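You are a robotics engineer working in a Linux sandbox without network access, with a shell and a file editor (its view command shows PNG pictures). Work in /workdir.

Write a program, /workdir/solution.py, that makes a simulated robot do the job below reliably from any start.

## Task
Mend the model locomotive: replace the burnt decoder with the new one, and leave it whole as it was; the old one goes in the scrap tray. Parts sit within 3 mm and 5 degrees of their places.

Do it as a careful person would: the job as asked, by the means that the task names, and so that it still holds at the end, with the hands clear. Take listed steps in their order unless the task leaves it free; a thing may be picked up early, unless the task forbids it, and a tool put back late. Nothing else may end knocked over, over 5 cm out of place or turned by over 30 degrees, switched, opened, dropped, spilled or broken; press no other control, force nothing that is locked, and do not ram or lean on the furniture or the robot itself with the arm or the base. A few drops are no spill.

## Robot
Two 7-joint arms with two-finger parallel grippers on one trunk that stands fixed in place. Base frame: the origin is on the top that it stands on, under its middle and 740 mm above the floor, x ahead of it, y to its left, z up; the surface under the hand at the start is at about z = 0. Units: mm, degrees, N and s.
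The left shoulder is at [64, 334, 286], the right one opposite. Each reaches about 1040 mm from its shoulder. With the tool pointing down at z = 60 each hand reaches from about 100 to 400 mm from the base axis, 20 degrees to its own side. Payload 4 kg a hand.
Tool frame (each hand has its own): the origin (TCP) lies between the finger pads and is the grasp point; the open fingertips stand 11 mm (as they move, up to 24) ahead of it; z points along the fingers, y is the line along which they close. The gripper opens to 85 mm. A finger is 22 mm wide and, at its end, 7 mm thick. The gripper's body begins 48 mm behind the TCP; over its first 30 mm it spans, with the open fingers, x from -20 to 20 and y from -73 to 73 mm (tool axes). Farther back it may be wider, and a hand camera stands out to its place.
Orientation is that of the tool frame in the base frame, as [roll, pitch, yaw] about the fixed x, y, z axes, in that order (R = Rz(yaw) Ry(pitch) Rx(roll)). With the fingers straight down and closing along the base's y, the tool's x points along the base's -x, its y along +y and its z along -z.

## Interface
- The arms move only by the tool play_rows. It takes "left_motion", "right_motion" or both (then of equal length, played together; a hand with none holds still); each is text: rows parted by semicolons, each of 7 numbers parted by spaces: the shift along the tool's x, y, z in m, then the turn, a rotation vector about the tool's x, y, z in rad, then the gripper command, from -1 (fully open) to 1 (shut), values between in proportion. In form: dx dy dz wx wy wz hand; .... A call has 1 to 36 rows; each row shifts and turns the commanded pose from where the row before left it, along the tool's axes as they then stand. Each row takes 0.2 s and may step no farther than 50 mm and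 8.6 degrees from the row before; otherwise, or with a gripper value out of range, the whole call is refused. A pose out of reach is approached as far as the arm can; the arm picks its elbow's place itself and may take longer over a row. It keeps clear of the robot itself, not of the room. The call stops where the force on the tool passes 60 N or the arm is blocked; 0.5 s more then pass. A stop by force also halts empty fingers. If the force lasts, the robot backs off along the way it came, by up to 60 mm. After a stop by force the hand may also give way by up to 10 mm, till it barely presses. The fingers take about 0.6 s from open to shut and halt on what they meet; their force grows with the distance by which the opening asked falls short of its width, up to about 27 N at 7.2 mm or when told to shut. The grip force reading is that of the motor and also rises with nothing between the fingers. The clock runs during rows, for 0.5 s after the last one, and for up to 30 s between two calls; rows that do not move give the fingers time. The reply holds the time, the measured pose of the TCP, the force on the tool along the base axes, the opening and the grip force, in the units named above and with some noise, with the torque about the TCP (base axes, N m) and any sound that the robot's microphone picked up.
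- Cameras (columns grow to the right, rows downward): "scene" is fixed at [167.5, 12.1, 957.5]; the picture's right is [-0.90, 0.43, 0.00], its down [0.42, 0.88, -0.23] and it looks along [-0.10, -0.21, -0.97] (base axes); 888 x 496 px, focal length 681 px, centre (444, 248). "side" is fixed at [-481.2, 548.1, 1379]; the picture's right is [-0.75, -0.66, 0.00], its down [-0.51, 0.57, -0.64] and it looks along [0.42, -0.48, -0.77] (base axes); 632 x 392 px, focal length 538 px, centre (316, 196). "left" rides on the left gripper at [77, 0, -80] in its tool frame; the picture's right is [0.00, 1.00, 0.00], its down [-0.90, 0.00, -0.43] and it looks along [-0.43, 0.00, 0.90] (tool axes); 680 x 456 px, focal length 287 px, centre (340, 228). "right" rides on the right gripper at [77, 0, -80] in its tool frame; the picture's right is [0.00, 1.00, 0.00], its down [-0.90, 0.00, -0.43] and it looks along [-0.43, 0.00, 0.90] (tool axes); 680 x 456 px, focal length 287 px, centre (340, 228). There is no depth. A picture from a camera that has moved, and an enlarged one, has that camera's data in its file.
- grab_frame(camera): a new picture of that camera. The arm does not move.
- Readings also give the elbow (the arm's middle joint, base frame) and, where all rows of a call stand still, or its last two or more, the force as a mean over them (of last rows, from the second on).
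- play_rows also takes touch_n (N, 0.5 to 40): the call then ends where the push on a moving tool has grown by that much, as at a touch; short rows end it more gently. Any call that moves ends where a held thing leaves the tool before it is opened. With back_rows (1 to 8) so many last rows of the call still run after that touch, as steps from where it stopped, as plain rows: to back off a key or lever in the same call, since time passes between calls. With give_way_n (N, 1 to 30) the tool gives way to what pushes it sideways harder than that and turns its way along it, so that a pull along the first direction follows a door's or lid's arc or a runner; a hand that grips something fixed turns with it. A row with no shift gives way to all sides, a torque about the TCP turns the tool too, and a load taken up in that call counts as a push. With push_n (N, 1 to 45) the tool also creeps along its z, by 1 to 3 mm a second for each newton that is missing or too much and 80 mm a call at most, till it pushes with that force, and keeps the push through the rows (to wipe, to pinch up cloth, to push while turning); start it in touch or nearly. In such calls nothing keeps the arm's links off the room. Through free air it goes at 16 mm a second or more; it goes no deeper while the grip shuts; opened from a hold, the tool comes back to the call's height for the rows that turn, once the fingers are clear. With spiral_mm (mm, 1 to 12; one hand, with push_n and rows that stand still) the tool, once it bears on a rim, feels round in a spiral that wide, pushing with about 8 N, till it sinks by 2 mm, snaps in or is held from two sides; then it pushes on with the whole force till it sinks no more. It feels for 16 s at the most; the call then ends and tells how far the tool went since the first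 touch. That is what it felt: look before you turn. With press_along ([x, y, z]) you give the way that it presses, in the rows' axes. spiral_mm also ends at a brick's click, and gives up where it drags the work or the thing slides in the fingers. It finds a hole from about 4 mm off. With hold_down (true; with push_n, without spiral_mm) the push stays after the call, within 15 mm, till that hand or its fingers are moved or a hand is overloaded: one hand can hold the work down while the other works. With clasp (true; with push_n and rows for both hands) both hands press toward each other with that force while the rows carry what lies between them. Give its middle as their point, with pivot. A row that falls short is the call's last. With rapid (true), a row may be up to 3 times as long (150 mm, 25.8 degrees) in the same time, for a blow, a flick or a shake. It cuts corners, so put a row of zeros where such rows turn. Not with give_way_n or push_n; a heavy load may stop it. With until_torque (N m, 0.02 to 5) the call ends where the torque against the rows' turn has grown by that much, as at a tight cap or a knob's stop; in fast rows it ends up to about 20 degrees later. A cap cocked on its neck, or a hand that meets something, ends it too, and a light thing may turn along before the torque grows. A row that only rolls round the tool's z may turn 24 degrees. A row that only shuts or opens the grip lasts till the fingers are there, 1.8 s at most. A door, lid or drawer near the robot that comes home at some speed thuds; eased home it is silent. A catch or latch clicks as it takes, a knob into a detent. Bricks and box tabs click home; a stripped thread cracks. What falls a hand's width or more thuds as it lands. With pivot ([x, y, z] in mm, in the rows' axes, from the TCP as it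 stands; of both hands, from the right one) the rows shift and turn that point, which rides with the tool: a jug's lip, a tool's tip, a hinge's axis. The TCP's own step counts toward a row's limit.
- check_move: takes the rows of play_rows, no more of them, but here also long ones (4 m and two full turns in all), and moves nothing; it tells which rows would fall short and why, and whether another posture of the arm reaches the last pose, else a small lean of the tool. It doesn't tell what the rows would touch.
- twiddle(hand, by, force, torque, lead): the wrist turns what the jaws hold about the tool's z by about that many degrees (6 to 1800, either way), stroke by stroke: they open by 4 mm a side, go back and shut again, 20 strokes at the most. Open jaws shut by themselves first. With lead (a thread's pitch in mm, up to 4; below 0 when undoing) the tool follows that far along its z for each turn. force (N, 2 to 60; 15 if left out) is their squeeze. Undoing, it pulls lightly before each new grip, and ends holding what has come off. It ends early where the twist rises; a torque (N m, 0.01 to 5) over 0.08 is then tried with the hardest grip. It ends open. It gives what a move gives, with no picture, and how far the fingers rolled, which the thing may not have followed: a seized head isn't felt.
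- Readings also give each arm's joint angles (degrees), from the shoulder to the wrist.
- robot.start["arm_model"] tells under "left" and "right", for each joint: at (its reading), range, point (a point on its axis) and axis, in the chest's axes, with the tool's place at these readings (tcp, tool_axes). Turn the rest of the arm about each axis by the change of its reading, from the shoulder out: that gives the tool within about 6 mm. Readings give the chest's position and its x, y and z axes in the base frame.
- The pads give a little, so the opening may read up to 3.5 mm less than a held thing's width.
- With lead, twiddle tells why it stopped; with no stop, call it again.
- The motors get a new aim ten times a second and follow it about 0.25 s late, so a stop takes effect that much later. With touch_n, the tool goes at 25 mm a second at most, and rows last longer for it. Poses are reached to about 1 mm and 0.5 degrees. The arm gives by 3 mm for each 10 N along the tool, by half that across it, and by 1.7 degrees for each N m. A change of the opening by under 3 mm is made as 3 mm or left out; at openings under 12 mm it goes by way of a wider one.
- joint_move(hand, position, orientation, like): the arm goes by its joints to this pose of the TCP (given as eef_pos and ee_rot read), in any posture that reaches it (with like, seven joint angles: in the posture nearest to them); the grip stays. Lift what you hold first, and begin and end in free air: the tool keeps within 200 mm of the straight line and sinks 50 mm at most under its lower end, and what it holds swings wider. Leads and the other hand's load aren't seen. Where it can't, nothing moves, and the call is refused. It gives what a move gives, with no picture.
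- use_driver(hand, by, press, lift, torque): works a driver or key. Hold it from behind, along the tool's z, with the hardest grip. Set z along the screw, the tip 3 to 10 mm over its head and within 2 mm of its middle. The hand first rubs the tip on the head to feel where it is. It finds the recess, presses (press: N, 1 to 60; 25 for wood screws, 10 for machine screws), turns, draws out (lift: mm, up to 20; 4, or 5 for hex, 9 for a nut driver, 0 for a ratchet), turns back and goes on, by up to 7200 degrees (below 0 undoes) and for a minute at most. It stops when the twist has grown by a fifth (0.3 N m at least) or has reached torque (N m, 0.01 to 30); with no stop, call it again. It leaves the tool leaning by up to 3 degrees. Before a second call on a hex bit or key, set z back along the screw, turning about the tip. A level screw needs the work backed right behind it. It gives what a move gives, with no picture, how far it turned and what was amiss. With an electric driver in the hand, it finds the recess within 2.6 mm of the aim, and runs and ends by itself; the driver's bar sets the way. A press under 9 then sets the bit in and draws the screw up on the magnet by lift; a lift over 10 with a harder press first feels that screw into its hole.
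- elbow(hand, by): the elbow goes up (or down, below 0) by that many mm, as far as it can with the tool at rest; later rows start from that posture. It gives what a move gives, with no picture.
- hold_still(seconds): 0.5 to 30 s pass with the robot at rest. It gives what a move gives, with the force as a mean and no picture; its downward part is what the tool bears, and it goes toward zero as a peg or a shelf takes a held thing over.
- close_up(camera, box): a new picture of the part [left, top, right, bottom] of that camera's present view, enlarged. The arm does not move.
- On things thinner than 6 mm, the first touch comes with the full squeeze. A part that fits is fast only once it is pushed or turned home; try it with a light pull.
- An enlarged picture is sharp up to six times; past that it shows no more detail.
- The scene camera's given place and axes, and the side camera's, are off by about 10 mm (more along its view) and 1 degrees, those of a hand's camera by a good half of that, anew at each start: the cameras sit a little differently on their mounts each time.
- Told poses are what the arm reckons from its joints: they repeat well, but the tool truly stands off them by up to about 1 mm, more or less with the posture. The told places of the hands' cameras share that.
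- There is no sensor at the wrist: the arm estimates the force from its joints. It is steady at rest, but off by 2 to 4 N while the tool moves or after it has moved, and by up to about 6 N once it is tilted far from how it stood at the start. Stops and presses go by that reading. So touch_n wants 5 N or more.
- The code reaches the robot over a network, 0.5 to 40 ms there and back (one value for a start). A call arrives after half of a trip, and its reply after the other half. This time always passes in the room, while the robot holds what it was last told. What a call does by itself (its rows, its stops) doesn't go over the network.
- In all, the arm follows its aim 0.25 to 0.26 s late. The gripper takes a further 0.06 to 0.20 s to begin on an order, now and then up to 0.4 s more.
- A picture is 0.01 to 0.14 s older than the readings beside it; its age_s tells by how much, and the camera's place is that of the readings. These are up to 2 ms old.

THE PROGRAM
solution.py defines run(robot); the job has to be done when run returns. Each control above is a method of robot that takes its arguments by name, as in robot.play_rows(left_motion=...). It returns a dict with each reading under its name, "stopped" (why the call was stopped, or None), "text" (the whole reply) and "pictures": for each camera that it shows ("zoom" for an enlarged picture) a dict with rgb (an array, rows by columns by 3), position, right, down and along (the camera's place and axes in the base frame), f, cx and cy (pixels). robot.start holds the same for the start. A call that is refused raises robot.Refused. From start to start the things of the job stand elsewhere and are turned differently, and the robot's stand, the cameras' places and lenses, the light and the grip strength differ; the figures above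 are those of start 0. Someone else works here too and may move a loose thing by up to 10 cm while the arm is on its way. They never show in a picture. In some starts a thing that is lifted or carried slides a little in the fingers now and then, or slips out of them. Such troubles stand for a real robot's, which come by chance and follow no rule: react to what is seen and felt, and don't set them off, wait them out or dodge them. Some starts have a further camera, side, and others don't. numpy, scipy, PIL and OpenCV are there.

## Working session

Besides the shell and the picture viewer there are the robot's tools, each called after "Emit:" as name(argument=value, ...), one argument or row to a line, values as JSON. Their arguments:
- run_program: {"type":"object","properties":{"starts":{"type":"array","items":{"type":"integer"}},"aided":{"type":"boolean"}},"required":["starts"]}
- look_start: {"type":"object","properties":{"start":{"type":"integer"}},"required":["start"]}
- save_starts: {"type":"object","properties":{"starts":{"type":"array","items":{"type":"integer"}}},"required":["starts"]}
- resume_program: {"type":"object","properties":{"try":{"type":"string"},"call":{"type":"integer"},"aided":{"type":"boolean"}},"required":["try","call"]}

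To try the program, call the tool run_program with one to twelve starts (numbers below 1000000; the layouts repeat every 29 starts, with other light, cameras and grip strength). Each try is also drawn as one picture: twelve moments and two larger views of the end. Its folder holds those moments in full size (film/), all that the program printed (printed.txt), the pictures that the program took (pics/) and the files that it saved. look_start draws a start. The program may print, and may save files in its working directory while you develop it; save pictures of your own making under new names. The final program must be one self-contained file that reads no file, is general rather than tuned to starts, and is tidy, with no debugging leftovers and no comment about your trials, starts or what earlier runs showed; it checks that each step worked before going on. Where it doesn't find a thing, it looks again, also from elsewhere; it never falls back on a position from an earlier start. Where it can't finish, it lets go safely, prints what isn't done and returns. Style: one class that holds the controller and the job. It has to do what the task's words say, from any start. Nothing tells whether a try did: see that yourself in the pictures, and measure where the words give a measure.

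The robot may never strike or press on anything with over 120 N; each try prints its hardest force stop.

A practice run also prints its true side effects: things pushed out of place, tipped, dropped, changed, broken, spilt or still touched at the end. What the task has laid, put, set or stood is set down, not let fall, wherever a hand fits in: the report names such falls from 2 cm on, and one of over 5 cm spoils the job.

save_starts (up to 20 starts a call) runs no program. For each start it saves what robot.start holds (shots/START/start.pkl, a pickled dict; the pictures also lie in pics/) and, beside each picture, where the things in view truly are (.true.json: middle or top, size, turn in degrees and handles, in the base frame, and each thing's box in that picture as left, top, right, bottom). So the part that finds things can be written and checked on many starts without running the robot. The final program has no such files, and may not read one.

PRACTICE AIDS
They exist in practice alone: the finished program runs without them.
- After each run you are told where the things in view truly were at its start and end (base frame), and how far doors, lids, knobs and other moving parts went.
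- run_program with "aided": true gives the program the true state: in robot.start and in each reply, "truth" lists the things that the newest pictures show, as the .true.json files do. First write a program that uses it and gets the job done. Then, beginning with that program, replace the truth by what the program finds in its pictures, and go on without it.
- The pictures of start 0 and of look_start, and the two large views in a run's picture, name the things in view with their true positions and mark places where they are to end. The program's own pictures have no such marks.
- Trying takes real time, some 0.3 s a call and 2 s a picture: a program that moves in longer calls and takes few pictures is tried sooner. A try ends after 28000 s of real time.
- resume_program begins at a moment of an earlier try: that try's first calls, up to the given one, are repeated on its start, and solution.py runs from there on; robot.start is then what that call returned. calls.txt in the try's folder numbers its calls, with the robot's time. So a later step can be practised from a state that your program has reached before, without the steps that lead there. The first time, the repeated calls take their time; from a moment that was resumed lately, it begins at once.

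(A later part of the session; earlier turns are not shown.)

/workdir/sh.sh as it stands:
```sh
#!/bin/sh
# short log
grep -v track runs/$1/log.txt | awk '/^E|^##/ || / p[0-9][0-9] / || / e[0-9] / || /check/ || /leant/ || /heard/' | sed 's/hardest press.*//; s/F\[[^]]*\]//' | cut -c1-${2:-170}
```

Emit:
run_program(
  starts=[280,281,282,283,284,285,286,287],
  aided=true,
)

```text
start 280: the program ran to its end; ended at 294 s after 205 calls; force stops 0; side effects: none; picture: runs/072_start280/film.png
truly, at the start (base frame, mm): new decoder middle [151.0, -94.0, 15.0], turned 57.0 degrees; locomotive shell middle [180.0, -219.0, 79.0], turned -90.0 degrees; scrap top [92.0, -195.0, 4.0], turned 175.0 degrees; locomotive leaflet middle [403.0, -278.0, 133.0], turned -85.0 degrees; locomotive chassis middle [180.0, -220.0, 46.0], turned -90.0 degrees; wiring chart middle [469.0, 295.0, 145.0], turned -90.0 degrees; scrap tray middle [92.0, -195.0, 11.0], turned 175.0 degrees
truly, at the end (base frame, mm): new decoder middle [179.0, -240.0, 64.0], turned -90.0 degrees; locomotive shell middle [179.0, -220.0, 79.0], turned -90.0 degrees; burnt decoder middle [92.0, -195.0, 14.0], turned 25.0 degrees; scrap top [92.0, -195.0, 4.0], turned 175.0 degrees; locomotive chassis middle [179.0, -220.0, 46.0], turned -90.0 degrees; scrap tray middle [92.0, -195.0, 11.0], turned 175.0 degrees; antistatic pad middle [160.0, -53.0, 6.0], turned -90.0 degrees; locomotive leaflet middle [403.0, -278.0, 133.0], turned -85.0 degrees; blue plug middle [178.0, 80.0, 7.0], turned -90.0 degrees
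calls 205 checks 58 pics 42 sim 294 real 592 cpu 74 elbow [-102.  539.] [ 69. 692.]

start 281: the program ran to its end; ended at 288 s after 193 calls; force stops 0; side effects: none; picture: runs/072_start281/film.png
truly, at the start (base frame, mm): new decoder middle [220.0, -34.0, 10.0], turned -7.0 degrees; locomotive shell middle [180.0, -220.0, 79.0], turned -90.0 degrees; scrap top [80.0, -215.0, 4.0], turned -22.0 degrees; locomotive leaflet middle [405.0, -231.0, 133.0], turned -82.0 degrees; wiring chart middle [469.0, 295.0, 145.0], turned -90.0 degrees
truly, at the end (base frame, mm): new decoder middle [179.0, -239.0, 64.0], turned -90.0 degrees; locomotive shell middle [179.0, -218.0, 79.0], turned -90.0 degrees; burnt decoder middle [86.0, -205.0, 14.0], turned 38.0 degrees; scrap top [80.0, -215.0, 4.0], turned -22.0 degrees; locomotive chassis middle [179.0, -219.0, 46.0], turned -90.0 degrees; locomotive leaflet middle [405.0, -231.0, 133.0], turned -82.0 degrees; antistatic pad middle [160.0, -55.0, 6.0], turned -90.0 degrees; scrap tray middle [80.0, -215.0, 11.0], turned -22.0 degrees; blue plug middle [179.0, 80.0, 7.0], turned -90.0 degrees
calls 193 checks 58 pics 42 sim 288 real 615 cpu 77 elbow [-97. 550.] [ 68. 683.]

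start 282: the program ran to its end; ended at 277 s after 202 calls; force stops 0; side effects: none; picture: runs/072_start282/film.png
truly, at the start (base frame, mm): new decoder middle [236.0, -132.0, 10.0], turned 66.0 degrees; locomotive shell middle [180.0, -220.0, 79.0], turned -90.0 degrees; scrap top [65.0, -125.0, 4.0], turned 98.0 degrees; locomotive leaflet middle [407.0, -174.0, 133.0], turned -86.0 degrees; wiring chart middle [469.0, 295.0, 145.0], turned -90.0 degrees
truly, at the end (base frame, mm): new decoder middle [180.0, -240.0, 64.0], turned -90.0 degrees; locomotive shell middle [180.0, -219.0, 79.0], turned -90.0 degrees; burnt decoder middle [67.0, -126.0, 14.0], turned -82.0 degrees; scrap top [65.0, -125.0, 4.0], turned 98.0 degrees; locomotive chassis middle [180.0, -219.0, 46.0], turned -90.0 degrees; locomotive leaflet middle [407.0, -174.0, 133.0], turned -86.0 degrees; antistatic pad middle [160.0, -55.0, 6.0], turned -90.0 degrees; scrap tray middle [65.0, -125.0, 11.0], turned 98.0 degrees; blue plug middle [179.0, 80.0, 7.0], turned -90.0 degrees
calls 202 checks 58 pics 41 sim 277 real 566 cpu 73 elbow [-110.  563.] [ 65. 692.]

start 283: the program ran to its end; ended at 259 s after 193 calls; force stops 0; side effects: none; picture: runs/072_start283/film.png
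truly, at the start (base frame, mm): new decoder middle [258.0, -261.0, 10.0], turned -153.0 degrees; locomotive shell middle [180.0, -219.0, 79.0], turned -90.0 degrees; scrap top [63.0, -139.0, 4.0], turned 158.0 degrees; locomotive leaflet middle [415.0, -233.0, 133.0], turned -95.0 degrees; wiring chart middle [469.0, 295.0, 145.0], turned -90.0 degrees
truly, at the end (base frame, mm): new decoder middle [181.0, -239.0, 64.0], turned -90.0 degrees; locomotive shell middle [180.0, -219.0, 79.0], turned -90.0 degrees; burnt decoder middle [65.0, -138.0, 14.0], turned -81.0 degrees; scrap top [63.0, -139.0, 4.0], turned 158.0 degrees; locomotive chassis middle [180.0, -219.0, 46.0], turned -90.0 degrees; antistatic pad middle [160.0, -55.0, 6.0], turned -90.0 degrees; scrap tray middle [63.0, -139.0, 11.0], turned 158.0 degrees; locomotive leaflet middle [415.0, -233.0, 133.0], turned -95.0 degrees; blue plug middle [178.0, 80.0, 7.0], turned -90.0 degrees
calls 193 checks 58 pics 42 sim 259 real 542 cpu 68 elbow [-71. 502.] [ 63. 692.]

start 284: the program ran to its end; ended at 301 s after 221 calls; force stops 0; side effects: none; picture: runs/072_start284/film.png
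truly, at the start (base frame, mm): new decoder middle [226.0, -75.0, 10.0], turned -133.0 degrees; locomotive shell middle [180.0, -220.0, 79.0], turned -90.0 degrees; scrap top [74.0, -160.0, 4.0], turned -180.0 degrees; locomotive leaflet middle [386.0, -172.0, 133.0], turned -89.0 degrees; locomotive chassis middle [180.0, -220.0, 46.0], turned -90.0 degrees; scrap tray middle [74.0, -160.0, 11.0], turned -180.0 degrees; antistatic pad middle [160.0, -55.0, 6.0], turned -90.0 degrees
truly, at the end (base frame, mm): new decoder middle [180.0, -240.0, 64.0], turned -90.0 degrees; locomotive shell middle [180.0, -219.0, 79.0], turned -90.0 degrees; burnt decoder middle [76.0, -159.0, 14.0], turned -60.0 degrees; scrap top [74.0, -160.0, 4.0], turned -180.0 degrees; locomotive chassis middle [180.0, -220.0, 46.0], turned -90.0 degrees; locomotive leaflet middle [386.0, -172.0, 133.0], turned -89.0 degrees; scrap tray middle [74.0, -160.0, 11.0], turned -180.0 degrees; antistatic pad middle [160.0, -55.0, 6.0], turned -90.0 degrees; blue plug middle [179.0, 80.0, 7.0], turned -90.0 degrees
Setback: the new decoder is not where it was
calls 221 checks 68 pics 46 sim 301 real 625 cpu 76 elbow [-119.  514.] [ 29. 693.]

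start 285: the program ran to its end; ended at 258 s after 193 calls; force stops 0; side effects: none; picture: runs/072_start285/film.png
truly, at the start (base frame, mm): new decoder middle [86.0, -48.0, 10.0], turned -37.0 degrees; locomotive shell middle [180.0, -219.0, 79.0], turned -90.0 degrees; scrap top [67.0, -150.0, 4.0], turned 176.0 degrees; locomotive leaflet middle [343.0, -166.0, 133.0], turned -89.0 degrees; locomotive chassis middle [180.0, -220.0, 46.0], turned -90.0 degrees
truly, at the end (base frame, mm): locomotive shell middle [179.0, -221.0, 79.0], turned -90.0 degrees; burnt decoder middle [69.0, -149.0, 14.0], turned -64.0 degrees; scrap top [67.0, -150.0, 4.0], turned 176.0 degrees; locomotive leaflet middle [343.0, -166.0, 133.0], turned -89.0 degrees; locomotive chassis middle [179.0, -221.0, 46.0], turned -90.0 degrees; antistatic pad middle [160.0, -55.0, 6.0], turned -90.0 degrees; scrap tray middle [67.0, -150.0, 11.0], turned 176.0 degrees; blue plug middle [178.0, 80.0, 7.0], turned -90.0 degrees
calls 193 checks 58 pics 41 sim 258 real 552 cpu 64 elbow [-115.  516.] [ 27. 692.]

start 286: the program ran to its end; ended at 272 s after 196 calls; force stops 0; side effects: none; picture: runs/072_start286/film.png
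truly, at the start (base frame, mm): new decoder middle [250.0, -215.0, 10.0], turned -155.0 degrees; locomotive shell middle [180.0, -219.0, 79.0], turned -90.0 degrees; scrap top [93.0, -227.0, 4.0], turned -3.0 degrees; locomotive leaflet middle [398.0, -195.0, 133.0], turned -92.0 degrees
truly, at the end (base frame, mm): locomotive shell middle [180.0, -220.0, 79.0], turned -90.0 degrees; burnt decoder middle [95.0, -219.0, 12.0], turned 27.0 degrees; scrap top [92.0, -225.0, 4.0], turned -3.0 degrees; locomotive chassis middle [180.0, -220.0, 46.0], turned -90.0 degrees; locomotive leaflet middle [398.0, -195.0, 133.0], turned -92.0 degrees; antistatic pad middle [160.0, -55.0, 6.0], turned -90.0 degrees; scrap tray middle [92.0, -225.0, 11.0], turned -3.0 degrees; blue plug middle [178.0, 80.0, 7.0], turned -90.0 degrees
calls 196 checks 59 pics 41 sim 272 real 585 cpu 74 elbow [-96. 539.] [ 72. 693.]

start 287: the program ran to its end; ended at 304 s after 205 calls; force stops 0; side effects: none; picture: runs/072_start287/film.png
truly, at the start (base frame, mm): new decoder middle [260.0, -33.0, 10.0], turned -150.0 degrees; locomotive shell middle [180.0, -220.0, 79.0], turned -90.0 degrees; scrap top [83.0, -209.0, 4.0], turned -54.0 degrees; locomotive leaflet middle [386.0, -294.0, 133.0], turned -95.0 degrees; locomotive chassis middle [180.0, -220.0, 46.0], turned -90.0 degrees; wiring chart middle [469.0, 295.0, 145.0], turned -90.0 degrees
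truly, at the end (base frame, mm): new decoder middle [180.0, -241.0, 64.0], turned -90.0 degrees; locomotive shell middle [180.0, -220.0, 79.0], turned -90.0 degrees; burnt decoder middle [84.0, -209.0, 14.0], turned 36.0 degrees; scrap top [83.0, -209.0, 4.0], turned -54.0 degrees; locomotive chassis middle [180.0, -221.0, 46.0], turned -90.0 degrees; antistatic pad middle [160.0, -55.0, 6.0], turned -90.0 degrees; scrap tray middle [83.0, -209.0, 11.0], turned -54.0 degrees; locomotive leaflet middle [386.0, -294.0, 133.0], turned -95.0 degrees; blue plug middle [179.0, 80.0, 7.0], turned -90.0 degrees
Setback: the shell has slid in the fingers
calls 205 checks 62 pics 42 sim 304 real 658 cpu 84 elbow [-99. 521.] [ 80. 682.]
```

```bash
cd /workdir; grep -h -c "heard: snap" runs/072_*/log.txt | tr '\n' ' '; grep -c "## Done" runs/072_*/log.txt | cut -d: -f2 | tr '\n' ' '; echo; sed -n '/pick burnt/,/Done: putting the burnt/p' runs/072_start286/log.txt | cut -c1-200 | tail -32
```

```text
2 2 2 2 2 2 2 2 6 6 6 6 6 6 6 6 
## pick burnt decoder w18 tool [180 -239 87 180 -0 -90]
 69   t104 p1 [183.1 -219.4 165.2] [-179.9 -0.1 -90.5] F[0.1 2.0 0.6] w30.0 e-40/600  
 71   t105 p4 [178.7 -238.5 111.9] [-180.0 -0.7 -90.6] F[1.6 2.4 0.4] w30.0 e-38/573  
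E15 track burnt decoder [179.3 -239.6 64.9 0.1 -0.1 -90.4] v[14] share 0.82 truth [180.0, -240.0, 64.0] y-90.0 t0
 73   t106 p2 [178.4 -239.4 111.7] [-179.8 -0.2 -90.6] F[0.2 1.0 -0.5] w30.0 e-39/571  
 74   t107 p2 [178.4 -239.4 111.7] [-179.9 -0.2 -90.6] F[0.1 0.9 -0.4] w30.0 e-39/571  
 75   t108 p2 [179.3 -239.8 111.9] [-179.9 -0.2 -90.6] F[0.5 0.3 0.6] w30.0 e-40/571  
 76   t110 p8 [179.3 -239.4 87.7] [-179.9 -0.2 -90.6] F[-0.4 1.8 0.3] w30.0 e-39/562 T9 
E16 track burnt decoder [179.6 -239.7 64.9 0.1 -0.1 -90.1] v[15] share 0.80 truth [180.0, -240.0, 64.0] y-90.0 t0
 78   t111 p2 [178.3 -239.0 88.1] [-179.9 -0.2 -90.1] F[-0.9 1.8 -0.7] w30.0 e-40/562  
 79   t112 p2 [179.3 -239.4 87.0] [-179.9 -0.2 -90.1] F[0.4 0.8 0.5] w30.0 e-39/561  
 80   t113 p1 [179.7 -239.5 87.1] [-179.8 -0.3 -90.0] F[1.5 0.9 1.0] w18.1 e-39/561  
 81   t115 p7 [179.6 -235.4 88.5] [-179.8 -9.3 -90.0] F[1.0 3.6 2.1] w18.1 e-33/592  
 82   t118 p13 [179.3 -234.5 96.0] [-179.9 -9.4 -90.0] F[0.8 0.4 1.0] w18.1 e-32/596  heard: pop
 83   t120 p6 [179.4 -234.5 125.7] [-179.9 -9.4 -90.0] F[2.0 0.5 -0.5] w18.1 e-36/607  
E17 grip burnt decoder [179.3 -238.1 103.9 0.1 -9.3 -90.1] v[16] in hand [-0.1 0.2 22.1 -0.1 -0.1 0.1] truth [180.0, -238.0, 103.0] y-90.0 t9
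 87   t128 p25 [93.6 -215.2 71.5] [179.8 -0.2 26.6] F[-0.3 0.6 -1.0] w18.1 e-96/559  
E18 grip burnt decoder [93.8 -214.5 48.7 -0.3 -0.5 26.6] v[17] in hand [0.4 -0.6 22.8 -0.1 0.3 -0.0] truth [94.0, -215.0, 48.0] y27.0 t0
E19 traycheck tray [88.8 -226.4 0.0 0.0 0.0 175.7] v[18] share 0.67 truth [93.0, -227.0, 11.0] y-3.0 t0
 90   t131 p2 [93.6 -216.1 67.3] [179.9 0.5 26.6] F[0.5 0.0 0.1] w18.1 e-95/558  
 91   t132 p2 [94.5 -216.6 67.5] [179.9 0.5 26.6] F[-0.2 0.8 0.2] w18.1 e-95/558  
 92   t134 p7 [93.2 -216.1 40.8] [179.9 0.5 26.6] F[1.0 1.8 1.9] w18.1 e-95/545 T6 
 93   t135 p5 [93.4 -216.0 37.2] [179.9 0.5 26.6] F[1.3 0.4 1.7] w18.1 e-95/543 T6 
 94   t136 p1 [93.4 -215.9 37.1] [179.9 0.5 26.6] F[1.4 0.1 1.3] w24.9 e-95/543  
 95   t139 p7 [94.1 -215.5 82.0] [179.9 0.5 26.6] F[0.3 1.9 -0.1] w24.9 e-93/566 T40 
 96   t140 p1 [94.1 -215.4 81.9] [179.9 0.5 26.6] F[0.2 2.0 -0.1] w54.0 e-93/565  
 99   t141 p4 [115.5 -201.6 114.7] [-179.8 0.1 26.6] F[0.7 0.6 -0.5] w54.0 e-92/585  
103   t148 p31 [147.3 -181.5 115.1] [179.9 0.1 161.7] F[0.4 3.2 0.0] w54.0 e72/601  
E20 search burnt decoder [95.2 -218.2 13.4 39.7 -0.7 26.9] v[19, 20] like 0.87 cpu 4 truth [95.0, -219.0, 12.0] y27.0 t41
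## Done: putting the burnt decoder in the scrap tray
```

Emit:
run_program(
  starts=[288,289,290,291,292,293,294,295],
  aided=true,
)

```text
start 288: the program ran to its end; ended at 319 s after 227 calls; force stops 0; side effects: none; picture: runs/073_start288/film.png
truly, at the start (base frame, mm): new decoder middle [214.0, -71.0, 10.0], turned -116.0 degrees; locomotive shell middle [180.0, -220.0, 79.0], turned -90.0 degrees; locomotive leaflet middle [390.0, -240.0, 133.0], turned -84.0 degrees; locomotive chassis middle [180.0, -220.0, 46.0], turned -90.0 degrees; wiring chart middle [469.0, 295.0, 145.0], turned -90.0 degrees
truly, at the end (base frame, mm): new decoder middle [179.0, -240.0, 64.0], turned -90.0 degrees; locomotive shell middle [179.0, -219.0, 79.0], turned -90.0 degrees; burnt decoder middle [85.0, -211.0, 14.0], turned 38.0 degrees; scrap top [80.0, -220.0, 4.0], turned 159.0 degrees; locomotive chassis middle [179.0, -220.0, 46.0], turned -90.0 degrees; locomotive leaflet middle [390.0, -240.0, 133.0], turned -84.0 degrees; antistatic pad middle [160.0, -55.0, 6.0], turned -90.0 degrees; scrap tray middle [80.0, -220.0, 11.0], turned 159.0 degrees; blue plug middle [179.0, 80.0, 7.0], turned -90.0 degrees
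Setback: the new decoder is not where it was
calls 227 checks 71 pics 50 sim 319 real 706 cpu 88 elbow [-98. 548.] [ 48. 693.]

start 289: the program ran to its end; ended at 356 s after 245 calls; force stops 0; side effects: none; picture: runs/073_start289/film.png
truly, at the start (base frame, mm): new decoder middle [162.0, 26.0, 10.0], turned -159.0 degrees; locomotive shell middle [180.0, -219.0, 79.0], turned -90.0 degrees; scrap top [87.0, -230.0, 4.0], turned -176.0 degrees; locomotive leaflet middle [345.0, -222.0, 133.0], turned -95.0 degrees; wiring chart middle [469.0, 295.0, 145.0], turned -90.0 degrees
truly, at the end (base frame, mm): new decoder middle [180.0, -238.0, 64.0], turned -90.0 degrees; locomotive shell middle [180.0, -218.0, 79.0], turned -90.0 degrees; burnt decoder middle [87.0, -222.0, 14.0], turned 123.0 degrees; scrap top [87.0, -230.0, 4.0], turned -176.0 degrees; locomotive chassis middle [180.0, -219.0, 46.0], turned -90.0 degrees; locomotive leaflet middle [345.0, -222.0, 133.0], turned -95.0 degrees; antistatic pad middle [160.0, -55.0, 6.0], turned -90.0 degrees; scrap tray middle [87.0, -230.0, 11.0], turned -176.0 degrees; blue plug middle [178.0, 80.0, 7.0], turned -90.0 degrees
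Setback: stopped in row 3 (left hand): the held thing left the tool; the commanded pose is now the measured one
calls 245 checks 77 pics 52 sim 356 real 731 cpu 96 elbow [-101.  538.] [139. 687.]

start 290: the program ran to its end; ended at 290 s after 199 calls; force stops 0; side effects: none; picture: runs/073_start290/film.png
truly, at the start (base frame, mm): new decoder middle [272.0, -247.0, 10.0], turned 47.0 degrees; locomotive shell middle [180.0, -219.0, 79.0], turned -90.0 degrees; scrap top [91.0, -194.0, 4.0], turned 78.0 degrees; locomotive leaflet middle [407.0, -227.0, 133.0], turned -88.0 degrees; locomotive chassis middle [180.0, -220.0, 46.0], turned -90.0 degrees; wiring chart middle [469.0, 295.0, 145.0], turned -90.0 degrees
truly, at the end (base frame, mm): new decoder middle [180.0, -239.0, 64.0], turned -89.0 degrees; locomotive shell middle [180.0, -219.0, 79.0], turned -89.0 degrees; burnt decoder middle [94.0, -196.0, 14.0], turned 20.0 degrees; scrap top [91.0, -194.0, 4.0], turned 78.0 degrees; locomotive chassis middle [180.0, -219.0, 46.0], turned -89.0 degrees; locomotive leaflet middle [407.0, -227.0, 133.0], turned -88.0 degrees; scrap tray middle [91.0, -194.0, 11.0], turned 78.0 degrees; antistatic pad middle [160.0, -55.0, 6.0], turned -90.0 degrees; blue plug middle [178.0, 80.0, 7.0], turned -90.0 degrees
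calls 199 checks 58 pics 41 sim 290 real 649 cpu 76 elbow [-65. 504.] [106. 690.]

start 291: the program ran to its end; ended at 298 s after 202 calls; force stops 0; side effects: none; picture: runs/073_start291/film.png
truly, at the start (base frame, mm): new decoder middle [127.0, 38.0, 10.0], turned -121.0 degrees; locomotive shell middle [180.0, -219.0, 79.0], turned -90.0 degrees; scrap top [74.0, -190.0, 4.0], turned -6.0 degrees; locomotive chassis middle [180.0, -220.0, 46.0], turned -90.0 degrees; locomotive leaflet middle [380.0, -165.0, 133.0], turned -80.0 degrees; scrap tray middle [74.0, -190.0, 11.0], turned -6.0 degrees; antistatic pad middle [160.0, -55.0, 6.0], turned -90.0 degrees
truly, at the end (base frame, mm): new decoder middle [180.0, -241.0, 64.0], turned -90.0 degrees; locomotive shell middle [180.0, -221.0, 79.0], turned -90.0 degrees; burnt decoder middle [75.0, -192.0, 14.0], turned 144.0 degrees; scrap top [74.0, -190.0, 4.0], turned -6.0 degrees; locomotive chassis middle [180.0, -221.0, 46.0], turned -90.0 degrees; locomotive leaflet middle [380.0, -165.0, 133.0], turned -80.0 degrees; antistatic pad middle [160.0, -55.0, 6.0], turned -90.0 degrees; scrap tray middle [74.0, -190.0, 11.0], turned -6.0 degrees; blue plug middle [178.0, 80.0, 7.0], turned -90.0 degrees
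calls 202 checks 60 pics 41 sim 298 real 667 cpu 78 elbow [-105.  543.] [ 68. 685.]

start 292: the program ran to its end; ended at 285 s after 205 calls; force stops 0; side effects: none; picture: runs/073_start292/film.png
truly, at the start (base frame, mm): new decoder middle [249.0, -224.0, 10.0], turned 11.0 degrees; locomotive shell middle [180.0, -220.0, 79.0], turned -90.0 degrees; scrap top [68.0, -166.0, 4.0], turned -37.0 degrees; locomotive leaflet middle [397.0, -226.0, 133.0], turned -90.0 degrees; wiring chart middle [469.0, 295.0, 145.0], turned -90.0 degrees; locomotive chassis middle [180.0, -220.0, 46.0], turned -90.0 degrees
truly, at the end (base frame, mm): locomotive shell middle [180.0, -220.0, 79.0], turned -90.0 degrees; burnt decoder middle [69.0, -168.0, 14.0], turned -38.0 degrees; scrap top [68.0, -166.0, 4.0], turned -37.0 degrees; locomotive chassis middle [180.0, -220.0, 46.0], turned -90.0 degrees; locomotive leaflet middle [397.0, -226.0, 133.0], turned -90.0 degrees; antistatic pad middle [160.0, -55.0, 6.0], turned -90.0 degrees; scrap tray middle [68.0, -166.0, 11.0], turned -37.0 degrees; blue plug middle [179.0, 80.0, 7.0], turned -90.0 degrees
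calls 205 checks 58 pics 42 sim 285 real 627 cpu 74 elbow [-114.  501.] [ 30. 692.]

start 293: the program ran to its end; ended at 271 s after 201 calls; force stops 0; side effects: none; picture: runs/073_start293/film.png
truly, at the start (base frame, mm): new decoder middle [257.0, -24.0, 10.0], turned 34.0 degrees; locomotive shell middle [180.0, -220.0, 79.0], turned -90.0 degrees; scrap top [81.0, -152.0, 4.0], turned -1.0 degrees; locomotive leaflet middle [406.0, -279.0, 133.0], turned -83.0 degrees; wiring chart middle [469.0, 295.0, 145.0], turned -90.0 degrees; locomotive chassis middle [180.0, -220.0, 46.0], turned -90.0 degrees
truly, at the end (base frame, mm): new decoder middle [180.0, -240.0, 64.0], turned -90.0 degrees; locomotive shell middle [180.0, -220.0, 79.0], turned -90.0 degrees; burnt decoder middle [83.0, -153.0, 14.0], turned -60.0 degrees; scrap top [81.0, -152.0, 4.0], turned -1.0 degrees; locomotive chassis middle [180.0, -220.0, 46.0], turned -90.0 degrees; scrap tray middle [81.0, -152.0, 11.0], turned -1.0 degrees; antistatic pad middle [160.0, -55.0, 6.0], turned -90.0 degrees; locomotive leaflet middle [406.0, -279.0, 133.0], turned -83.0 degrees; blue plug middle [179.0, 80.0, 7.0], turned -90.0 degrees
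calls 201 checks 58 pics 41 sim 271 real 627 cpu 66 elbow [-116.  562.] [ 32. 692.]

start 294: the program ran to its end; ended at 268 s after 199 calls; force stops 0; side effects: none; picture: runs/073_start294/film.png
truly, at the start (base frame, mm): new decoder middle [280.0, -278.0, 10.0], turned 179.0 degrees; locomotive shell middle [180.0, -219.0, 79.0], turned -90.0 degrees; scrap top [68.0, -123.0, 4.0], turned 95.0 degrees; locomotive chassis middle [180.0, -220.0, 46.0], turned -90.0 degrees; locomotive leaflet middle [429.0, -170.0, 133.0], turned -90.0 degrees; scrap tray middle [68.0, -123.0, 11.0], turned 95.0 degrees; antistatic pad middle [160.0, -55.0, 6.0], turned -90.0 degrees
truly, at the end (base frame, mm): new decoder middle [180.0, -240.0, 64.0], turned -90.0 degrees; locomotive shell middle [180.0, -220.0, 79.0], turned -91.0 degrees; burnt decoder middle [68.0, -124.0, 14.0], turned -86.0 degrees; scrap top [68.0, -123.0, 4.0], turned 95.0 degrees; locomotive chassis middle [180.0, -220.0, 46.0], turned -90.0 degrees; antistatic pad middle [160.0, -55.0, 6.0], turned -90.0 degrees; scrap tray middle [68.0, -123.0, 11.0], turned 95.0 degrees; locomotive leaflet middle [429.0, -170.0, 133.0], turned -90.0 degrees; blue plug middle [178.0, 80.0, 7.0], turned -90.0 degrees
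calls 199 checks 60 pics 41 sim 268 real 610 cpu 65 elbow [-92. 480.] [ 32. 691.]

start 295: the program ran to its end; ended at 358 s after 252 calls; force stops 0; side effects: none; picture: runs/073_start295/film.png
truly, at the start (base frame, mm): new decoder middle [228.0, -9.0, 10.0], turned 64.0 degrees; locomotive shell middle [180.0, -219.0, 79.0], turned -90.0 degrees; scrap top [63.0, -155.0, 4.0], turned -120.0 degrees; locomotive leaflet middle [387.0, -287.0, 133.0], turned -95.0 degrees; locomotive chassis middle [180.0, -220.0, 46.0], turned -90.0 degrees; antistatic pad middle [160.0, -55.0, 6.0], turned -90.0 degrees; scrap tray middle [63.0, -155.0, 11.0], turned -120.0 degrees; blue plug middle [178.0, 80.0, 7.0], turned -90.0 degrees; wiring chart middle [469.0, 295.0, 145.0], turned -90.0 degrees; blue plug middle [178.0, 138.0, 7.0], turned -90.0 degrees
truly, at the end (base frame, mm): new decoder middle [180.0, -241.0, 64.0], turned -91.0 degrees; locomotive shell middle [180.0, -220.0, 79.0], turned -91.0 degrees; burnt decoder middle [64.0, -153.0, 14.0], turned -120.0 degrees; scrap top [63.0, -155.0, 4.0], turned -120.0 degrees; locomotive chassis middle [180.0, -221.0, 46.0], turned -91.0 degrees; antistatic pad middle [159.0, -57.0, 6.0], turned -92.0 degrees; scrap tray middle [63.0, -155.0, 11.0], turned -120.0 degrees; locomotive leaflet middle [387.0, -287.0, 133.0], turned -95.0 degrees; blue plug middle [178.0, 80.0, 7.0], turned -90.0 degrees
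calls 252 checks 76 pics 51 sim 358 real 790 cpu 96 elbow [-147.  545.] [125. 688.]
```

```bash
cd /workdir; grep -h -c "heard: snap" runs/073_*/log.txt | tr '\n' ' '; grep -c "## Done" runs/073_*/log.txt | cut -d: -f2 | tr '\n' ' '; echo; ./sh.sh 073_start295 | sed -n '/Done: finding/,$p' | cut -c1-170 | grep -v "^E.*board" | head -60
```

```text
2 2 2 2 2 2 2 2 6 6 6 6 6 6 6 6 
## Done: finding the things
 32   t64 p14 [180.9 -229.0 197.2] [180.0 -0.1 0.7]  w54.3 e-89/587  
E8 search shell [181.5 -220.3 51.3 -0.1 -0.1 -90.1] v[6, 7] like 0.92 cpu 2 truth [180.0, -219.0, 79.0] y-90.0 t0
## pick shell w38 tool [182 -223 78 180 -0 -90]
 37   t70 p14 [182.2 -223.6 137.3] [179.9 0.2 -90.2]  w50.4 e-37/588  
 41   t76 p17 [182.1 -224.2 77.3] [-180.0 -0.2 -90.2]  w50.4 e-37/567 T9 
 46   t80 p6 [181.8 -223.2 92.2] [-179.7 0.1 -90.2]  w38.1 e-40/572  heard: pop
E11 grip shell [182.4 -220.5 119.9 -0.3 0.3 -90.1] v[10] in hand [-2.9 -0.7 27.8 -0.6 -0.2 -0.1] truth [181.0, -220.0, 148.0] y-90.0 t0
 52   t90 p20 [349.6 -5.7 65.7] [-179.4 0.6 -164.8]  w38.1 e11/625  
E12 grip shell [351.6 -5.7 16.3 0.3 -9.9 -165.9] v[11] in hand [-2.8 -0.7 47.3 -0.3 9.6 0.4] truth [356.0, -4.0, 42.0] y-165.0 t12
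E13 grip shell [352.1 -4.5 35.1 0.3 -0.3 -165.1] v[12] in hand [-2.8 -0.7 47.3 -0.3 9.6 0.4] truth [352.0, -3.0, 61.0] y-165.0 t3
## Done: taking the shell off
 69   t110 p10 [180.3 -241.0 165.7] [-179.9 -0.1 150.4]  w54.0 e41/586  
 73   t116 p25 [180.3 -241.2 165.4] [179.8 -0.1 -74.9]  w54.0 e-43/586  
E14 search burnt decoder [181.9 -240.3 64.8 -0.3 0.3 -90.2] v[13, 14] like 0.79 cpu 11 truth [180.0, -240.0, 64.0] y-90.0 t0
## pick burnt decoder w18 tool [182 -241 87 -180 -0 -90]
 89   t141 p13 [181.7 -234.0 95.8] [-180.0 -9.1 -90.6]  w17.9 e-30/595  heard: pop
E18 grip burnt decoder [182.1 -238.7 102.9 0.3 -9.5 -90.7] v[17] in hand [0.4 -0.7 23.5 0.3 0.4 0.1] truth [181.0, -238.0, 103.0] y-90.0 t9
 94   t148 p11 [64.4 -152.9 74.2] [179.5 0.2 -120.2]  w17.9 e-13/610  
E19 grip burnt decoder [64.9 -153.1 50.9 -0.3 -0.6 -120.5] v[18] in hand [0.0 -0.8 23.3 0.2 0.8 0.3] truth [64.0, -153.0, 51.0] y-120.0 t1
E20 traycheck tray [66.9 -153.0 0.0 0.0 0.0 57.2] v[19] share 0.62 truth [63.0, -155.0, 11.0] y-120.0 t0
111   t167 p14 [64.0 -155.4 116.4] [180.0 -0.1 -30.1]  w54.0 e-80/616  
E21 search burnt decoder [64.8 -153.1 14.6 -1.4 0.2 -120.0] v[20, 21] like 0.88 cpu 4 truth [64.0, -153.0, 14.0] y-120.0 t0
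## Done: putting the burnt decoder in the scrap tray
119   t176 p14 [230.6 -7.4 108.9] [179.8 0.1 59.9]  w54.0 e-147/628  
120   t178 e1 [230.8 -7.6 109.2] [179.8 0.1 59.9]  w54.0 e-40/663  left hand out of reach, approached as far as the arm can: row 1
E22 search new decoder [228.8 -9.5 10.8 0.4 0.4 63.8] v[22, 23] like 0.89 cpu 3 truth [228.0, -9.0, 10.0] y64.0 t0
## pick new decoder w18 tool [229 -9 33 -180 0 64]
E25 grip new decoder [229.0 -10.6 40.0 -0.7 1.8 63.6] v[26] in hand [-1.3 0.8 22.7 -1.0 -1.8 -0.0] truth [228.0, -10.0, 40.0] y64.0 t2
137   t201 p31 [182.4 -225.1 147.5] [-178.9 -1.9 -89.9]  w17.9 e61/593  
E27 grip new decoder [183.6 -225.2 125.3 -0.4 -0.8 -89.6] v[28] in hand [-0.6 -0.8 22.2 -1.5 -1.1 -0.3] truth [182.0, -225.0, 125.0] y-90.0 t0
E28 grip new decoder [182.0 -240.6 92.1 -0.0 -0.1 -90.5] v[29] in hand [-0.5 -0.8 22.3 -1.5 -1.1 -0.3] truth [181.0, -240.0, 92.0] y-91.0 t0
144   t209 p11 [180.2 -241.4 93.0] [-178.2 -0.9 -90.8]  w17.9 e60/561 T6 stopped in row 10 (left hand): the force on the tool changed by as much as was asked; the command
145   t215 p3 [179.3 -241.5 86.6] [-177.9 -1.6 -91.0]  w17.9 e59/561  the left tool went since the first touch: [-1.0, 0.1, -6.2] | heard: snap | stopped in row 3 (left h
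153   t227 p14 [180.4 -245.1 163.8] [-179.8 -0.1 -1.1]  w54.0 e2/586  
157   t230 p14 [185.0 -222.5 164.4] [-179.7 0.2 -91.2]  w54.0 e59/593  
E29 search new decoder [180.5 -241.5 64.0 -1.1 -0.3 -90.5] v[30, 31] like 0.89 cpu 4 truth [180.0, -241.0, 64.0] y-91.0 t0
## Done: plugging the new decoder in
165   t242 p26 [344.5 -8.3 150.5] [-179.9 -0.2 -0.9]  w54.0 e1/658  
E31 search shell [438.3 30.0 0.2 -0.3 0.3 -163.1] v[32, 33] like 0.92 cpu 3 truth [438.0, 30.0, 29.0] y-163.0 t0
173   t251 p14 [429.9 26.4 147.4] [179.7 0.2 89.0]  w54.0 e-62/636  
E32 search shell [438.5 29.0 0.5 1.2 0.4 -163.6] v[34, 35] like 0.88 cpu 3 truth [438.0, 30.0, 29.0] y-163.0 t0
## pick shell w46 tool [478 42 67 -180 -1 -74]
180   t264 p23 [478.3 41.2 126.7] [-179.5 -1.1 -73.8]  w58.0 e50/619  
184   t270 p17 [478.9 41.9 65.6] [-179.4 -0.4 -73.8]  w58.0 e50/593 T9 
E35 grip shell [439.0 29.7 29.1 0.3 0.1 -163.5] v[38] in hand [1.0 41.9 67.0 0.1 0.3 90.2] truth [438.0, 30.0, 58.0] y-163.0 t0
196   t287 p24 [149.2 34.6 100.5] [-179.6 -0.1 -44.9]  w46.8 e44/677  
E36 grip shell [120.7 4.5 33.2 0.2 0.2 -135.1] v[39] in hand [1.0 41.9 67.0 0.1 0.2 90.2] truth [120.0, 4.0, 62.0] y-135.0 t0
E37 grip shell [120.1 3.2 -0.2 0.1 0.0 -135.0] v[40] in hand [0.9 42.0 66.9 0.1 0.3 90.2] truth [120.0, 3.0, 29.0] y-135.0 t0
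213   t303 p14 [113.5 -2.2 146.5] [179.8 0.0 45.3]  w53.5 e6/688  
E38 search shell [119.6 3.7 -0.2 -1.7 0.1 -134.8] v[41, 42] like 0.92 cpu 4 truth [120.0, 3.0, 29.0] y-135.0 t0
## pick shell w38 tool [118 1 26 178 0 -135]
218   t314 p26 [118.8 0.1 86.2] [178.4 0.1 -134.7]  w50.7 e125/640  
222   t320 p17 [118.1 0.6 27.3] [179.6 0.2 -134.8]  w50.7 e109/615 T9 
E41 grip shell [120.1 2.4 26.4 -0.6 -0.1 -134.9] v[45] in hand [-3.1 -0.9 29.2 -0.5 0.1 0.0] truth [120.0, 3.0, 55.0] y-135.0 t1
230   t329 p15 [181.6 -151.2 139.2] [-179.5 -0.1 -91.1]  w38.1 e94/615  
E43 grip shell [182.7 -148.2 110.0 -0.0 -0.1 -91.2] v[47] in hand [-3.1 -0.8 29.2 -0.5 0.0 0.1] truth [181.0, -148.0, 139.0] y-91.0 t0
E44 grip shell [180.1 -221.4 77.8 0.1 -1.5 -90.8] v[48] in hand [-2.1 -0.8 30.8 -0.2 1.6 0.2] truth [179.0, -220.0, 105.0] y-91.0 t2
237   t338 p13 [179.8 -223.7 84.3] [-179.7 1.9 -90.6]  w38.1 e92/547 T6 stopped in row 13 (left hand): the force on the tool changed by as much as was asked; the commande
238   t342 p14 [180.2 -223.9 82.5] [-179.8 2.0 -90.6]  w38.1 e91/545 T30 heard: snap
```

Emit:
run_program(
  starts=[296,297,298,299,300,301,302,303],
  aided=true,
)

```text
start 296: the program ran to its end; ended at 341 s after 264 calls; force stops 0; side effects: none; picture: runs/074_start296/film.png
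truly, at the start (base frame, mm): new decoder middle [41.0, -241.0, 10.0], turned 47.0 degrees; locomotive shell middle [180.0, -220.0, 79.0], turned -90.0 degrees; scrap top [68.0, -113.0, 4.0], turned 84.0 degrees; locomotive leaflet middle [411.0, -259.0, 133.0], turned -86.0 degrees; locomotive chassis middle [180.0, -220.0, 46.0], turned -90.0 degrees; wiring chart middle [469.0, 295.0, 145.0], turned -90.0 degrees
truly, at the end (base frame, mm): new decoder middle [180.0, -242.0, 64.0], turned -90.0 degrees; locomotive shell middle [180.0, -221.0, 79.0], turned -90.0 degrees; burnt decoder middle [69.0, -113.0, 14.0], turned -96.0 degrees; scrap top [68.0, -113.0, 4.0], turned 84.0 degrees; locomotive chassis middle [180.0, -222.0, 46.0], turned -90.0 degrees; antistatic pad middle [160.0, -55.0, 6.0], turned -90.0 degrees; scrap tray middle [68.0, -113.0, 11.0], turned 84.0 degrees; locomotive leaflet middle [411.0, -259.0, 133.0], turned -86.0 degrees; blue plug middle [179.0, 80.0, 7.0], turned -90.0 degrees
calls 264 checks 99 pics 46 sim 341 real 827 cpu 98 elbow [-133.  553.] [ 73. 692.]

start 297: the program ran to its end; ended at 442 s after 273 calls; force stops 0; side effects: none; picture: runs/074_start297/film.png
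truly, at the start (base frame, mm): new decoder middle [179.0, 19.0, 10.0], turned -151.0 degrees; locomotive shell middle [180.0, -219.0, 79.0], turned -90.0 degrees; scrap top [66.0, -117.0, 4.0], turned -175.0 degrees; locomotive leaflet middle [331.0, -276.0, 133.0], turned -90.0 degrees; wiring chart middle [469.0, 295.0, 145.0], turned -90.0 degrees
truly, at the end (base frame, mm): new decoder middle [180.0, -240.0, 64.0], turned -90.0 degrees; locomotive shell middle [180.0, -219.0, 79.0], turned -90.0 degrees; burnt decoder middle [67.0, -118.0, 14.0], turned -84.0 degrees; scrap top [66.0, -117.0, 4.0], turned -175.0 degrees; locomotive chassis middle [180.0, -220.0, 46.0], turned -90.0 degrees; locomotive leaflet middle [331.0, -276.0, 133.0], turned -90.0 degrees; antistatic pad middle [160.0, -55.0, 6.0], turned -90.0 degrees; scrap tray middle [66.0, -117.0, 11.0], turned -175.0 degrees; blue plug middle [178.0, 80.0, 7.0], turned -90.0 degrees
Setback: the new decoder is not where it was
calls 273 checks 83 pics 55 sim 442 real 1000 cpu 132 elbow [-113.  488.] [163. 686.]

start 298: the program ran to its end; ended at 274 s after 197 calls; force stops 0; side effects: none; picture: runs/074_start298/film.png
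truly, at the start (base frame, mm): new decoder middle [245.0, -342.0, 10.0], turned -95.0 degrees; locomotive shell middle [180.0, -220.0, 79.0], turned -90.0 degrees; scrap top [72.0, -115.0, 4.0], turned 13.0 degrees; locomotive leaflet middle [418.0, -267.0, 133.0], turned -86.0 degrees; locomotive chassis middle [180.0, -220.0, 46.0], turned -90.0 degrees
truly, at the end (base frame, mm): new decoder middle [179.0, -239.0, 64.0], turned -90.0 degrees; locomotive shell middle [180.0, -219.0, 79.0], turned -90.0 degrees; burnt decoder middle [72.0, -116.0, 14.0], turned -78.0 degrees; scrap top [72.0, -115.0, 4.0], turned 13.0 degrees; locomotive chassis middle [180.0, -219.0, 46.0], turned -90.0 degrees; antistatic pad middle [160.0, -55.0, 6.0], turned -90.0 degrees; scrap tray middle [72.0, -115.0, 11.0], turned 13.0 degrees; locomotive leaflet middle [418.0, -267.0, 133.0], turned -86.0 degrees; blue plug middle [179.0, 80.0, 7.0], turned -90.0 degrees
calls 197 checks 58 pics 41 sim 274 real 663 cpu 79 elbow [-125.  426.] [ 32. 688.]

start 299: the program ran to its end; ended at 301 s after 219 calls; force stops 0; side effects: none; picture: runs/074_start299/film.png
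truly, at the start (base frame, mm): new decoder middle [255.0, -52.0, 10.0], turned -145.0 degrees; locomotive shell middle [180.0, -220.0, 79.0], turned -90.0 degrees; scrap top [64.0, -124.0, 4.0], turned 175.0 degrees; locomotive leaflet middle [405.0, -237.0, 133.0], turned -94.0 degrees; locomotive chassis middle [180.0, -220.0, 46.0], turned -90.0 degrees; antistatic pad middle [160.0, -55.0, 6.0], turned -90.0 degrees; wiring chart middle [469.0, 295.0, 145.0], turned -90.0 degrees; blue plug middle [179.0, 80.0, 7.0], turned -90.0 degrees; scrap tray middle [64.0, -124.0, 11.0], turned 175.0 degrees
truly, at the end (base frame, mm): new decoder middle [180.0, -239.0, 64.0], turned -90.0 degrees; locomotive shell middle [181.0, -219.0, 79.0], turned -90.0 degrees; burnt decoder middle [65.0, -124.0, 14.0], turned -94.0 degrees; scrap top [64.0, -124.0, 4.0], turned 175.0 degrees; locomotive chassis middle [181.0, -219.0, 46.0], turned -90.0 degrees; locomotive leaflet middle [405.0, -237.0, 133.0], turned -94.0 degrees; antistatic pad middle [160.0, -55.0, 6.0], turned -90.0 degrees; scrap tray middle [64.0, -124.0, 11.0], turned 175.0 degrees; blue plug middle [179.0, 80.0, 7.0], turned -90.0 degrees
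Setback: the shell does not sit in its place
Setback: the shell does not sit in its place
calls 219 checks 68 pics 45 sim 301 real 730 cpu 89 elbow [-74. 550.] [ 64. 692.]

start 300: the program ran to its end; ended at 276 s after 195 calls; force stops 0; side effects: none; picture: runs/074_start300/film.png
truly, at the start (base frame, mm): new decoder middle [47.0, -76.0, 10.0], turned -96.0 degrees; locomotive shell middle [180.0, -220.0, 79.0], turned -90.0 degrees; scrap top [90.0, -154.0, 4.0], turned -171.0 degrees; locomotive leaflet middle [373.0, -280.0, 133.0], turned -88.0 degrees; locomotive chassis middle [180.0, -220.0, 46.0], turned -90.0 degrees; scrap tray middle [90.0, -154.0, 11.0], turned -171.0 degrees; antistatic pad middle [160.0, -55.0, 6.0], turned -90.0 degrees; wiring chart middle [469.0, 295.0, 145.0], turned -90.0 degrees
truly, at the end (base frame, mm): new decoder middle [179.0, -241.0, 64.0], turned -90.0 degrees; locomotive shell middle [179.0, -221.0, 79.0], turned -90.0 degrees; burnt decoder middle [90.0, -154.0, 14.0], turned -51.0 degrees; scrap top [90.0, -154.0, 4.0], turned -171.0 degrees; locomotive chassis middle [179.0, -222.0, 46.0], turned -90.0 degrees; locomotive leaflet middle [373.0, -280.0, 133.0], turned -88.0 degrees; scrap tray middle [90.0, -154.0, 11.0], turned -171.0 degrees; antistatic pad middle [160.0, -55.0, 6.0], turned -90.0 degrees; blue plug middle [179.0, 80.0, 7.0], turned -90.0 degrees
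calls 195 checks 59 pics 42 sim 276 real 665 cpu 77 elbow [-80. 520.] [ 65. 692.]

start 301: the program ran to its end; ended at 278 s after 193 calls; force stops 0; side effects: none; picture: runs/074_start301/film.png
truly, at the start (base frame, mm): new decoder middle [229.0, -81.0, 10.0], turned -14.0 degrees; locomotive shell middle [180.0, -219.0, 79.0], turned -90.0 degrees; scrap top [87.0, -166.0, 4.0], turned -66.0 degrees; locomotive leaflet middle [408.0, -266.0, 133.0], turned -83.0 degrees; locomotive chassis middle [180.0, -220.0, 46.0], turned -90.0 degrees
truly, at the end (base frame, mm): new decoder middle [181.0, -239.0, 64.0], turned -90.0 degrees; locomotive shell middle [181.0, -219.0, 79.0], turned -90.0 degrees; burnt decoder middle [88.0, -168.0, 14.0], turned -65.0 degrees; scrap top [87.0, -166.0, 4.0], turned -66.0 degrees; locomotive chassis middle [181.0, -219.0, 46.0], turned -90.0 degrees; scrap tray middle [87.0, -166.0, 11.0], turned -66.0 degrees; antistatic pad middle [160.0, -55.0, 6.0], turned -90.0 degrees; locomotive leaflet middle [408.0, -266.0, 133.0], turned -83.0 degrees; blue plug middle [178.0, 80.0, 7.0], turned -90.0 degrees
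calls 193 checks 58 pics 42 sim 278 real 672 cpu 80 elbow [-109.  562.] [ 27. 692.]

start 302: the program ran to its end; ended at 269 s after 198 calls; force stops 0; side effects: none; picture: runs/074_start302/film.png
truly, at the start (base frame, mm): new decoder middle [202.0, -92.0, 10.0], turned -51.0 degrees; locomotive shell middle [180.0, -220.0, 79.0], turned -90.0 degrees; scrap top [70.0, -130.0, 4.0], turned -120.0 degrees; locomotive leaflet middle [359.0, -312.0, 133.0], turned -89.0 degrees; locomotive chassis middle [180.0, -220.0, 46.0], turned -90.0 degrees; scrap tray middle [70.0, -130.0, 11.0], turned -120.0 degrees; wiring chart middle [469.0, 295.0, 145.0], turned -90.0 degrees; antistatic pad middle [160.0, -55.0, 6.0], turned -90.0 degrees
truly, at the end (base frame, mm): new decoder middle [179.0, -240.0, 64.0], turned -90.0 degrees; locomotive shell middle [180.0, -220.0, 79.0], turned -91.0 degrees; burnt decoder middle [71.0, -129.0, 14.0], turned -90.0 degrees; scrap top [70.0, -130.0, 4.0], turned -120.0 degrees; locomotive chassis middle [180.0, -220.0, 46.0], turned -90.0 degrees; locomotive leaflet middle [359.0, -312.0, 133.0], turned -89.0 degrees; antistatic pad middle [160.0, -55.0, 6.0], turned -90.0 degrees; scrap tray middle [70.0, -130.0, 11.0], turned -120.0 degrees; blue plug middle [179.0, 80.0, 7.0], turned -90.0 degrees
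calls 198 checks 58 pics 41 sim 269 real 647 cpu 68 elbow [-120.  521.] [  8. 692.]

start 303: the program ran to its end; ended at 380 s after 268 calls; force stops 0; side effects: none; picture: runs/074_start303/film.png
truly, at the start (base frame, mm): new decoder middle [254.0, -288.0, 10.0], turned 112.0 degrees; locomotive shell middle [180.0, -219.0, 79.0], turned -90.0 degrees; scrap top [75.0, -128.0, 4.0], turned -82.0 degrees; locomotive leaflet middle [415.0, -275.0, 133.0], turned -93.0 degrees; wiring chart middle [469.0, 295.0, 145.0], turned -90.0 degrees
truly, at the end (base frame, mm): new decoder middle [180.0, -241.0, 64.0], turned -90.0 degrees; locomotive shell middle [180.0, -220.0, 79.0], turned -91.0 degrees; burnt decoder middle [76.0, -127.0, 14.0], turned -81.0 degrees; scrap top [75.0, -128.0, 4.0], turned -82.0 degrees; locomotive chassis middle [180.0, -221.0, 46.0], turned -90.0 degrees; scrap tray middle [75.0, -128.0, 11.0], turned -82.0 degrees; antistatic pad middle [160.0, -55.0, 6.0], turned -90.0 degrees; locomotive leaflet middle [415.0, -275.0, 133.0], turned -93.0 degrees; blue plug middle [178.0, 80.0, 7.0], turned -90.0 degrees
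Setback: the new decoder is not where it was
calls 268 checks 85 pics 54 sim 380 real 913 cpu 112 elbow [-105.  422.] [163. 693.]
```

```bash
cd /workdir; grep -h -c "heard: snap" runs/074_*/log.txt | tr '\n' ' '; grep -c "## Done" runs/074_*/log.txt | cut -d: -f2 | tr '\n' ' '; echo; ./sh.sh 074_start299 | sed -n '/Done: plugging/,$p' | cut -c1-190 | tail -24; grep "^E.* cal " runs/074_start299/log.txt | cut -c1-200
```

```text
2 2 2 2 2 2 2 2 6 6 6 6 6 6 6 6 
## Done: plugging the new decoder in
157   t228 p14 [153.7 27.4 146.3] [179.9 0.0 -45.0]  w54.0 e-16/692  
E30 search shell [145.7 26.8 1.1 -0.4 -0.7 0.0] v[31, 32] like 0.89 cpu 5 truth [145.0, 27.0, 29.0] y0.0 t0
## pick shell w38 tool [148 27 27 180 -1 0]
166   t243 p17 [148.8 26.6 26.1] [179.9 -0.3 -0.2]  w50.0 e-34/636 T9 
E33 grip shell [146.2 27.3 29.6 -0.1 -0.0 0.0] v[35] in hand [-2.7 -0.2 26.3 -0.0 -0.3 -0.2] truth [145.0, 28.0, 58.0] y0.0 t0
175   t253 p23 [182.0 -148.9 137.5] [180.0 -0.9 -90.2]  w38.2 e-5/634  
E34 board chassis [180.8 -218.6 48.7 0.0 0.2 -90.2] v[36] share 1.00 truth [181.0, -219.0, 46.0] y-90.0 t0
E35 grip shell [182.7 -147.9 103.5 0.0 -6.9 -90.2] v[37] in hand [-1.5 -0.7 34.0 0.0 6.0 -0.0] truth [182.0, -144.0, 132.0] y-90.0 t7
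E36 grip shell [180.6 -218.1 79.1 0.1 0.3 -90.5] v[38] in hand [-1.5 -0.8 34.1 -0.0 5.9 -0.0] truth [180.0, -218.0, 107.0] y-90.0 t0
184   t262 p13 [180.0 -224.3 86.1] [-179.9 6.2 -90.5]  w38.2 e-4/550 T6 stopped in row 13 (left hand): the force on the tool changed by as much as was asked; the commande
185   t266 p14 [180.5 -224.0 84.8] [-179.9 6.2 -90.4]  w38.2 e-5/550 T30 heard: snap
196   t277 p14 [181.1 -227.6 198.0] [179.9 0.1 -0.2]  w54.0 e-53/601  
E37 search shell [181.2 -219.2 51.6 0.0 0.1 -90.4] v[39, 40] like 0.93 cpu 2 truth [181.0, -219.0, 79.0] y-90.0 t0
## Setback: the shell does not sit in its place
205   t285 p14 [180.9 -227.5 198.6] [180.0 -0.1 -90.1]  w54.0 e0/607  
E38 search shell [181.2 -219.2 51.6 -0.1 0.1 -90.4] v[41, 42] like 0.93 cpu 2 truth [181.0, -219.0, 79.0] y-90.0 t0
## Setback: the shell does not sit in its place
216   t295 p14 [181.4 -226.8 198.7] [-179.7 0.0 0.0]  w54.0 e-74/593  
E39 search shell [181.3 -219.0 51.2 0.3 0.1 -90.5] v[43, 44] like 0.93 cpu 2 truth [181.0, -219.0, 79.0] y-90.0 t0
## Done: putting the shell back on
219   t301 p14 [170.3 -150.2 380.2] [-179.9 0.4 -90.0]  w54.0 e-18/665  
E2 cal shell [180.6 -219.9 51.0 0.1 0.1 -90.3] v[0, 1, 2, 3, 4, 5] share 0.86 mount [-1.49 6.29 3.95 0.03 -0.28 0.41] truth [180.0, -220.0, 79.0] y-90.0 t0
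E3 cal shell [180.5 -219.9 51.0 0.0 0.1 -90.2] v[0, 1, 2, 3, 4, 5] share 0.86 mount [-1.54 6.25 3.97 0.02 -0.26 0.38] truth [180.0, -220.0, 79.0] y-90.0 t0
```

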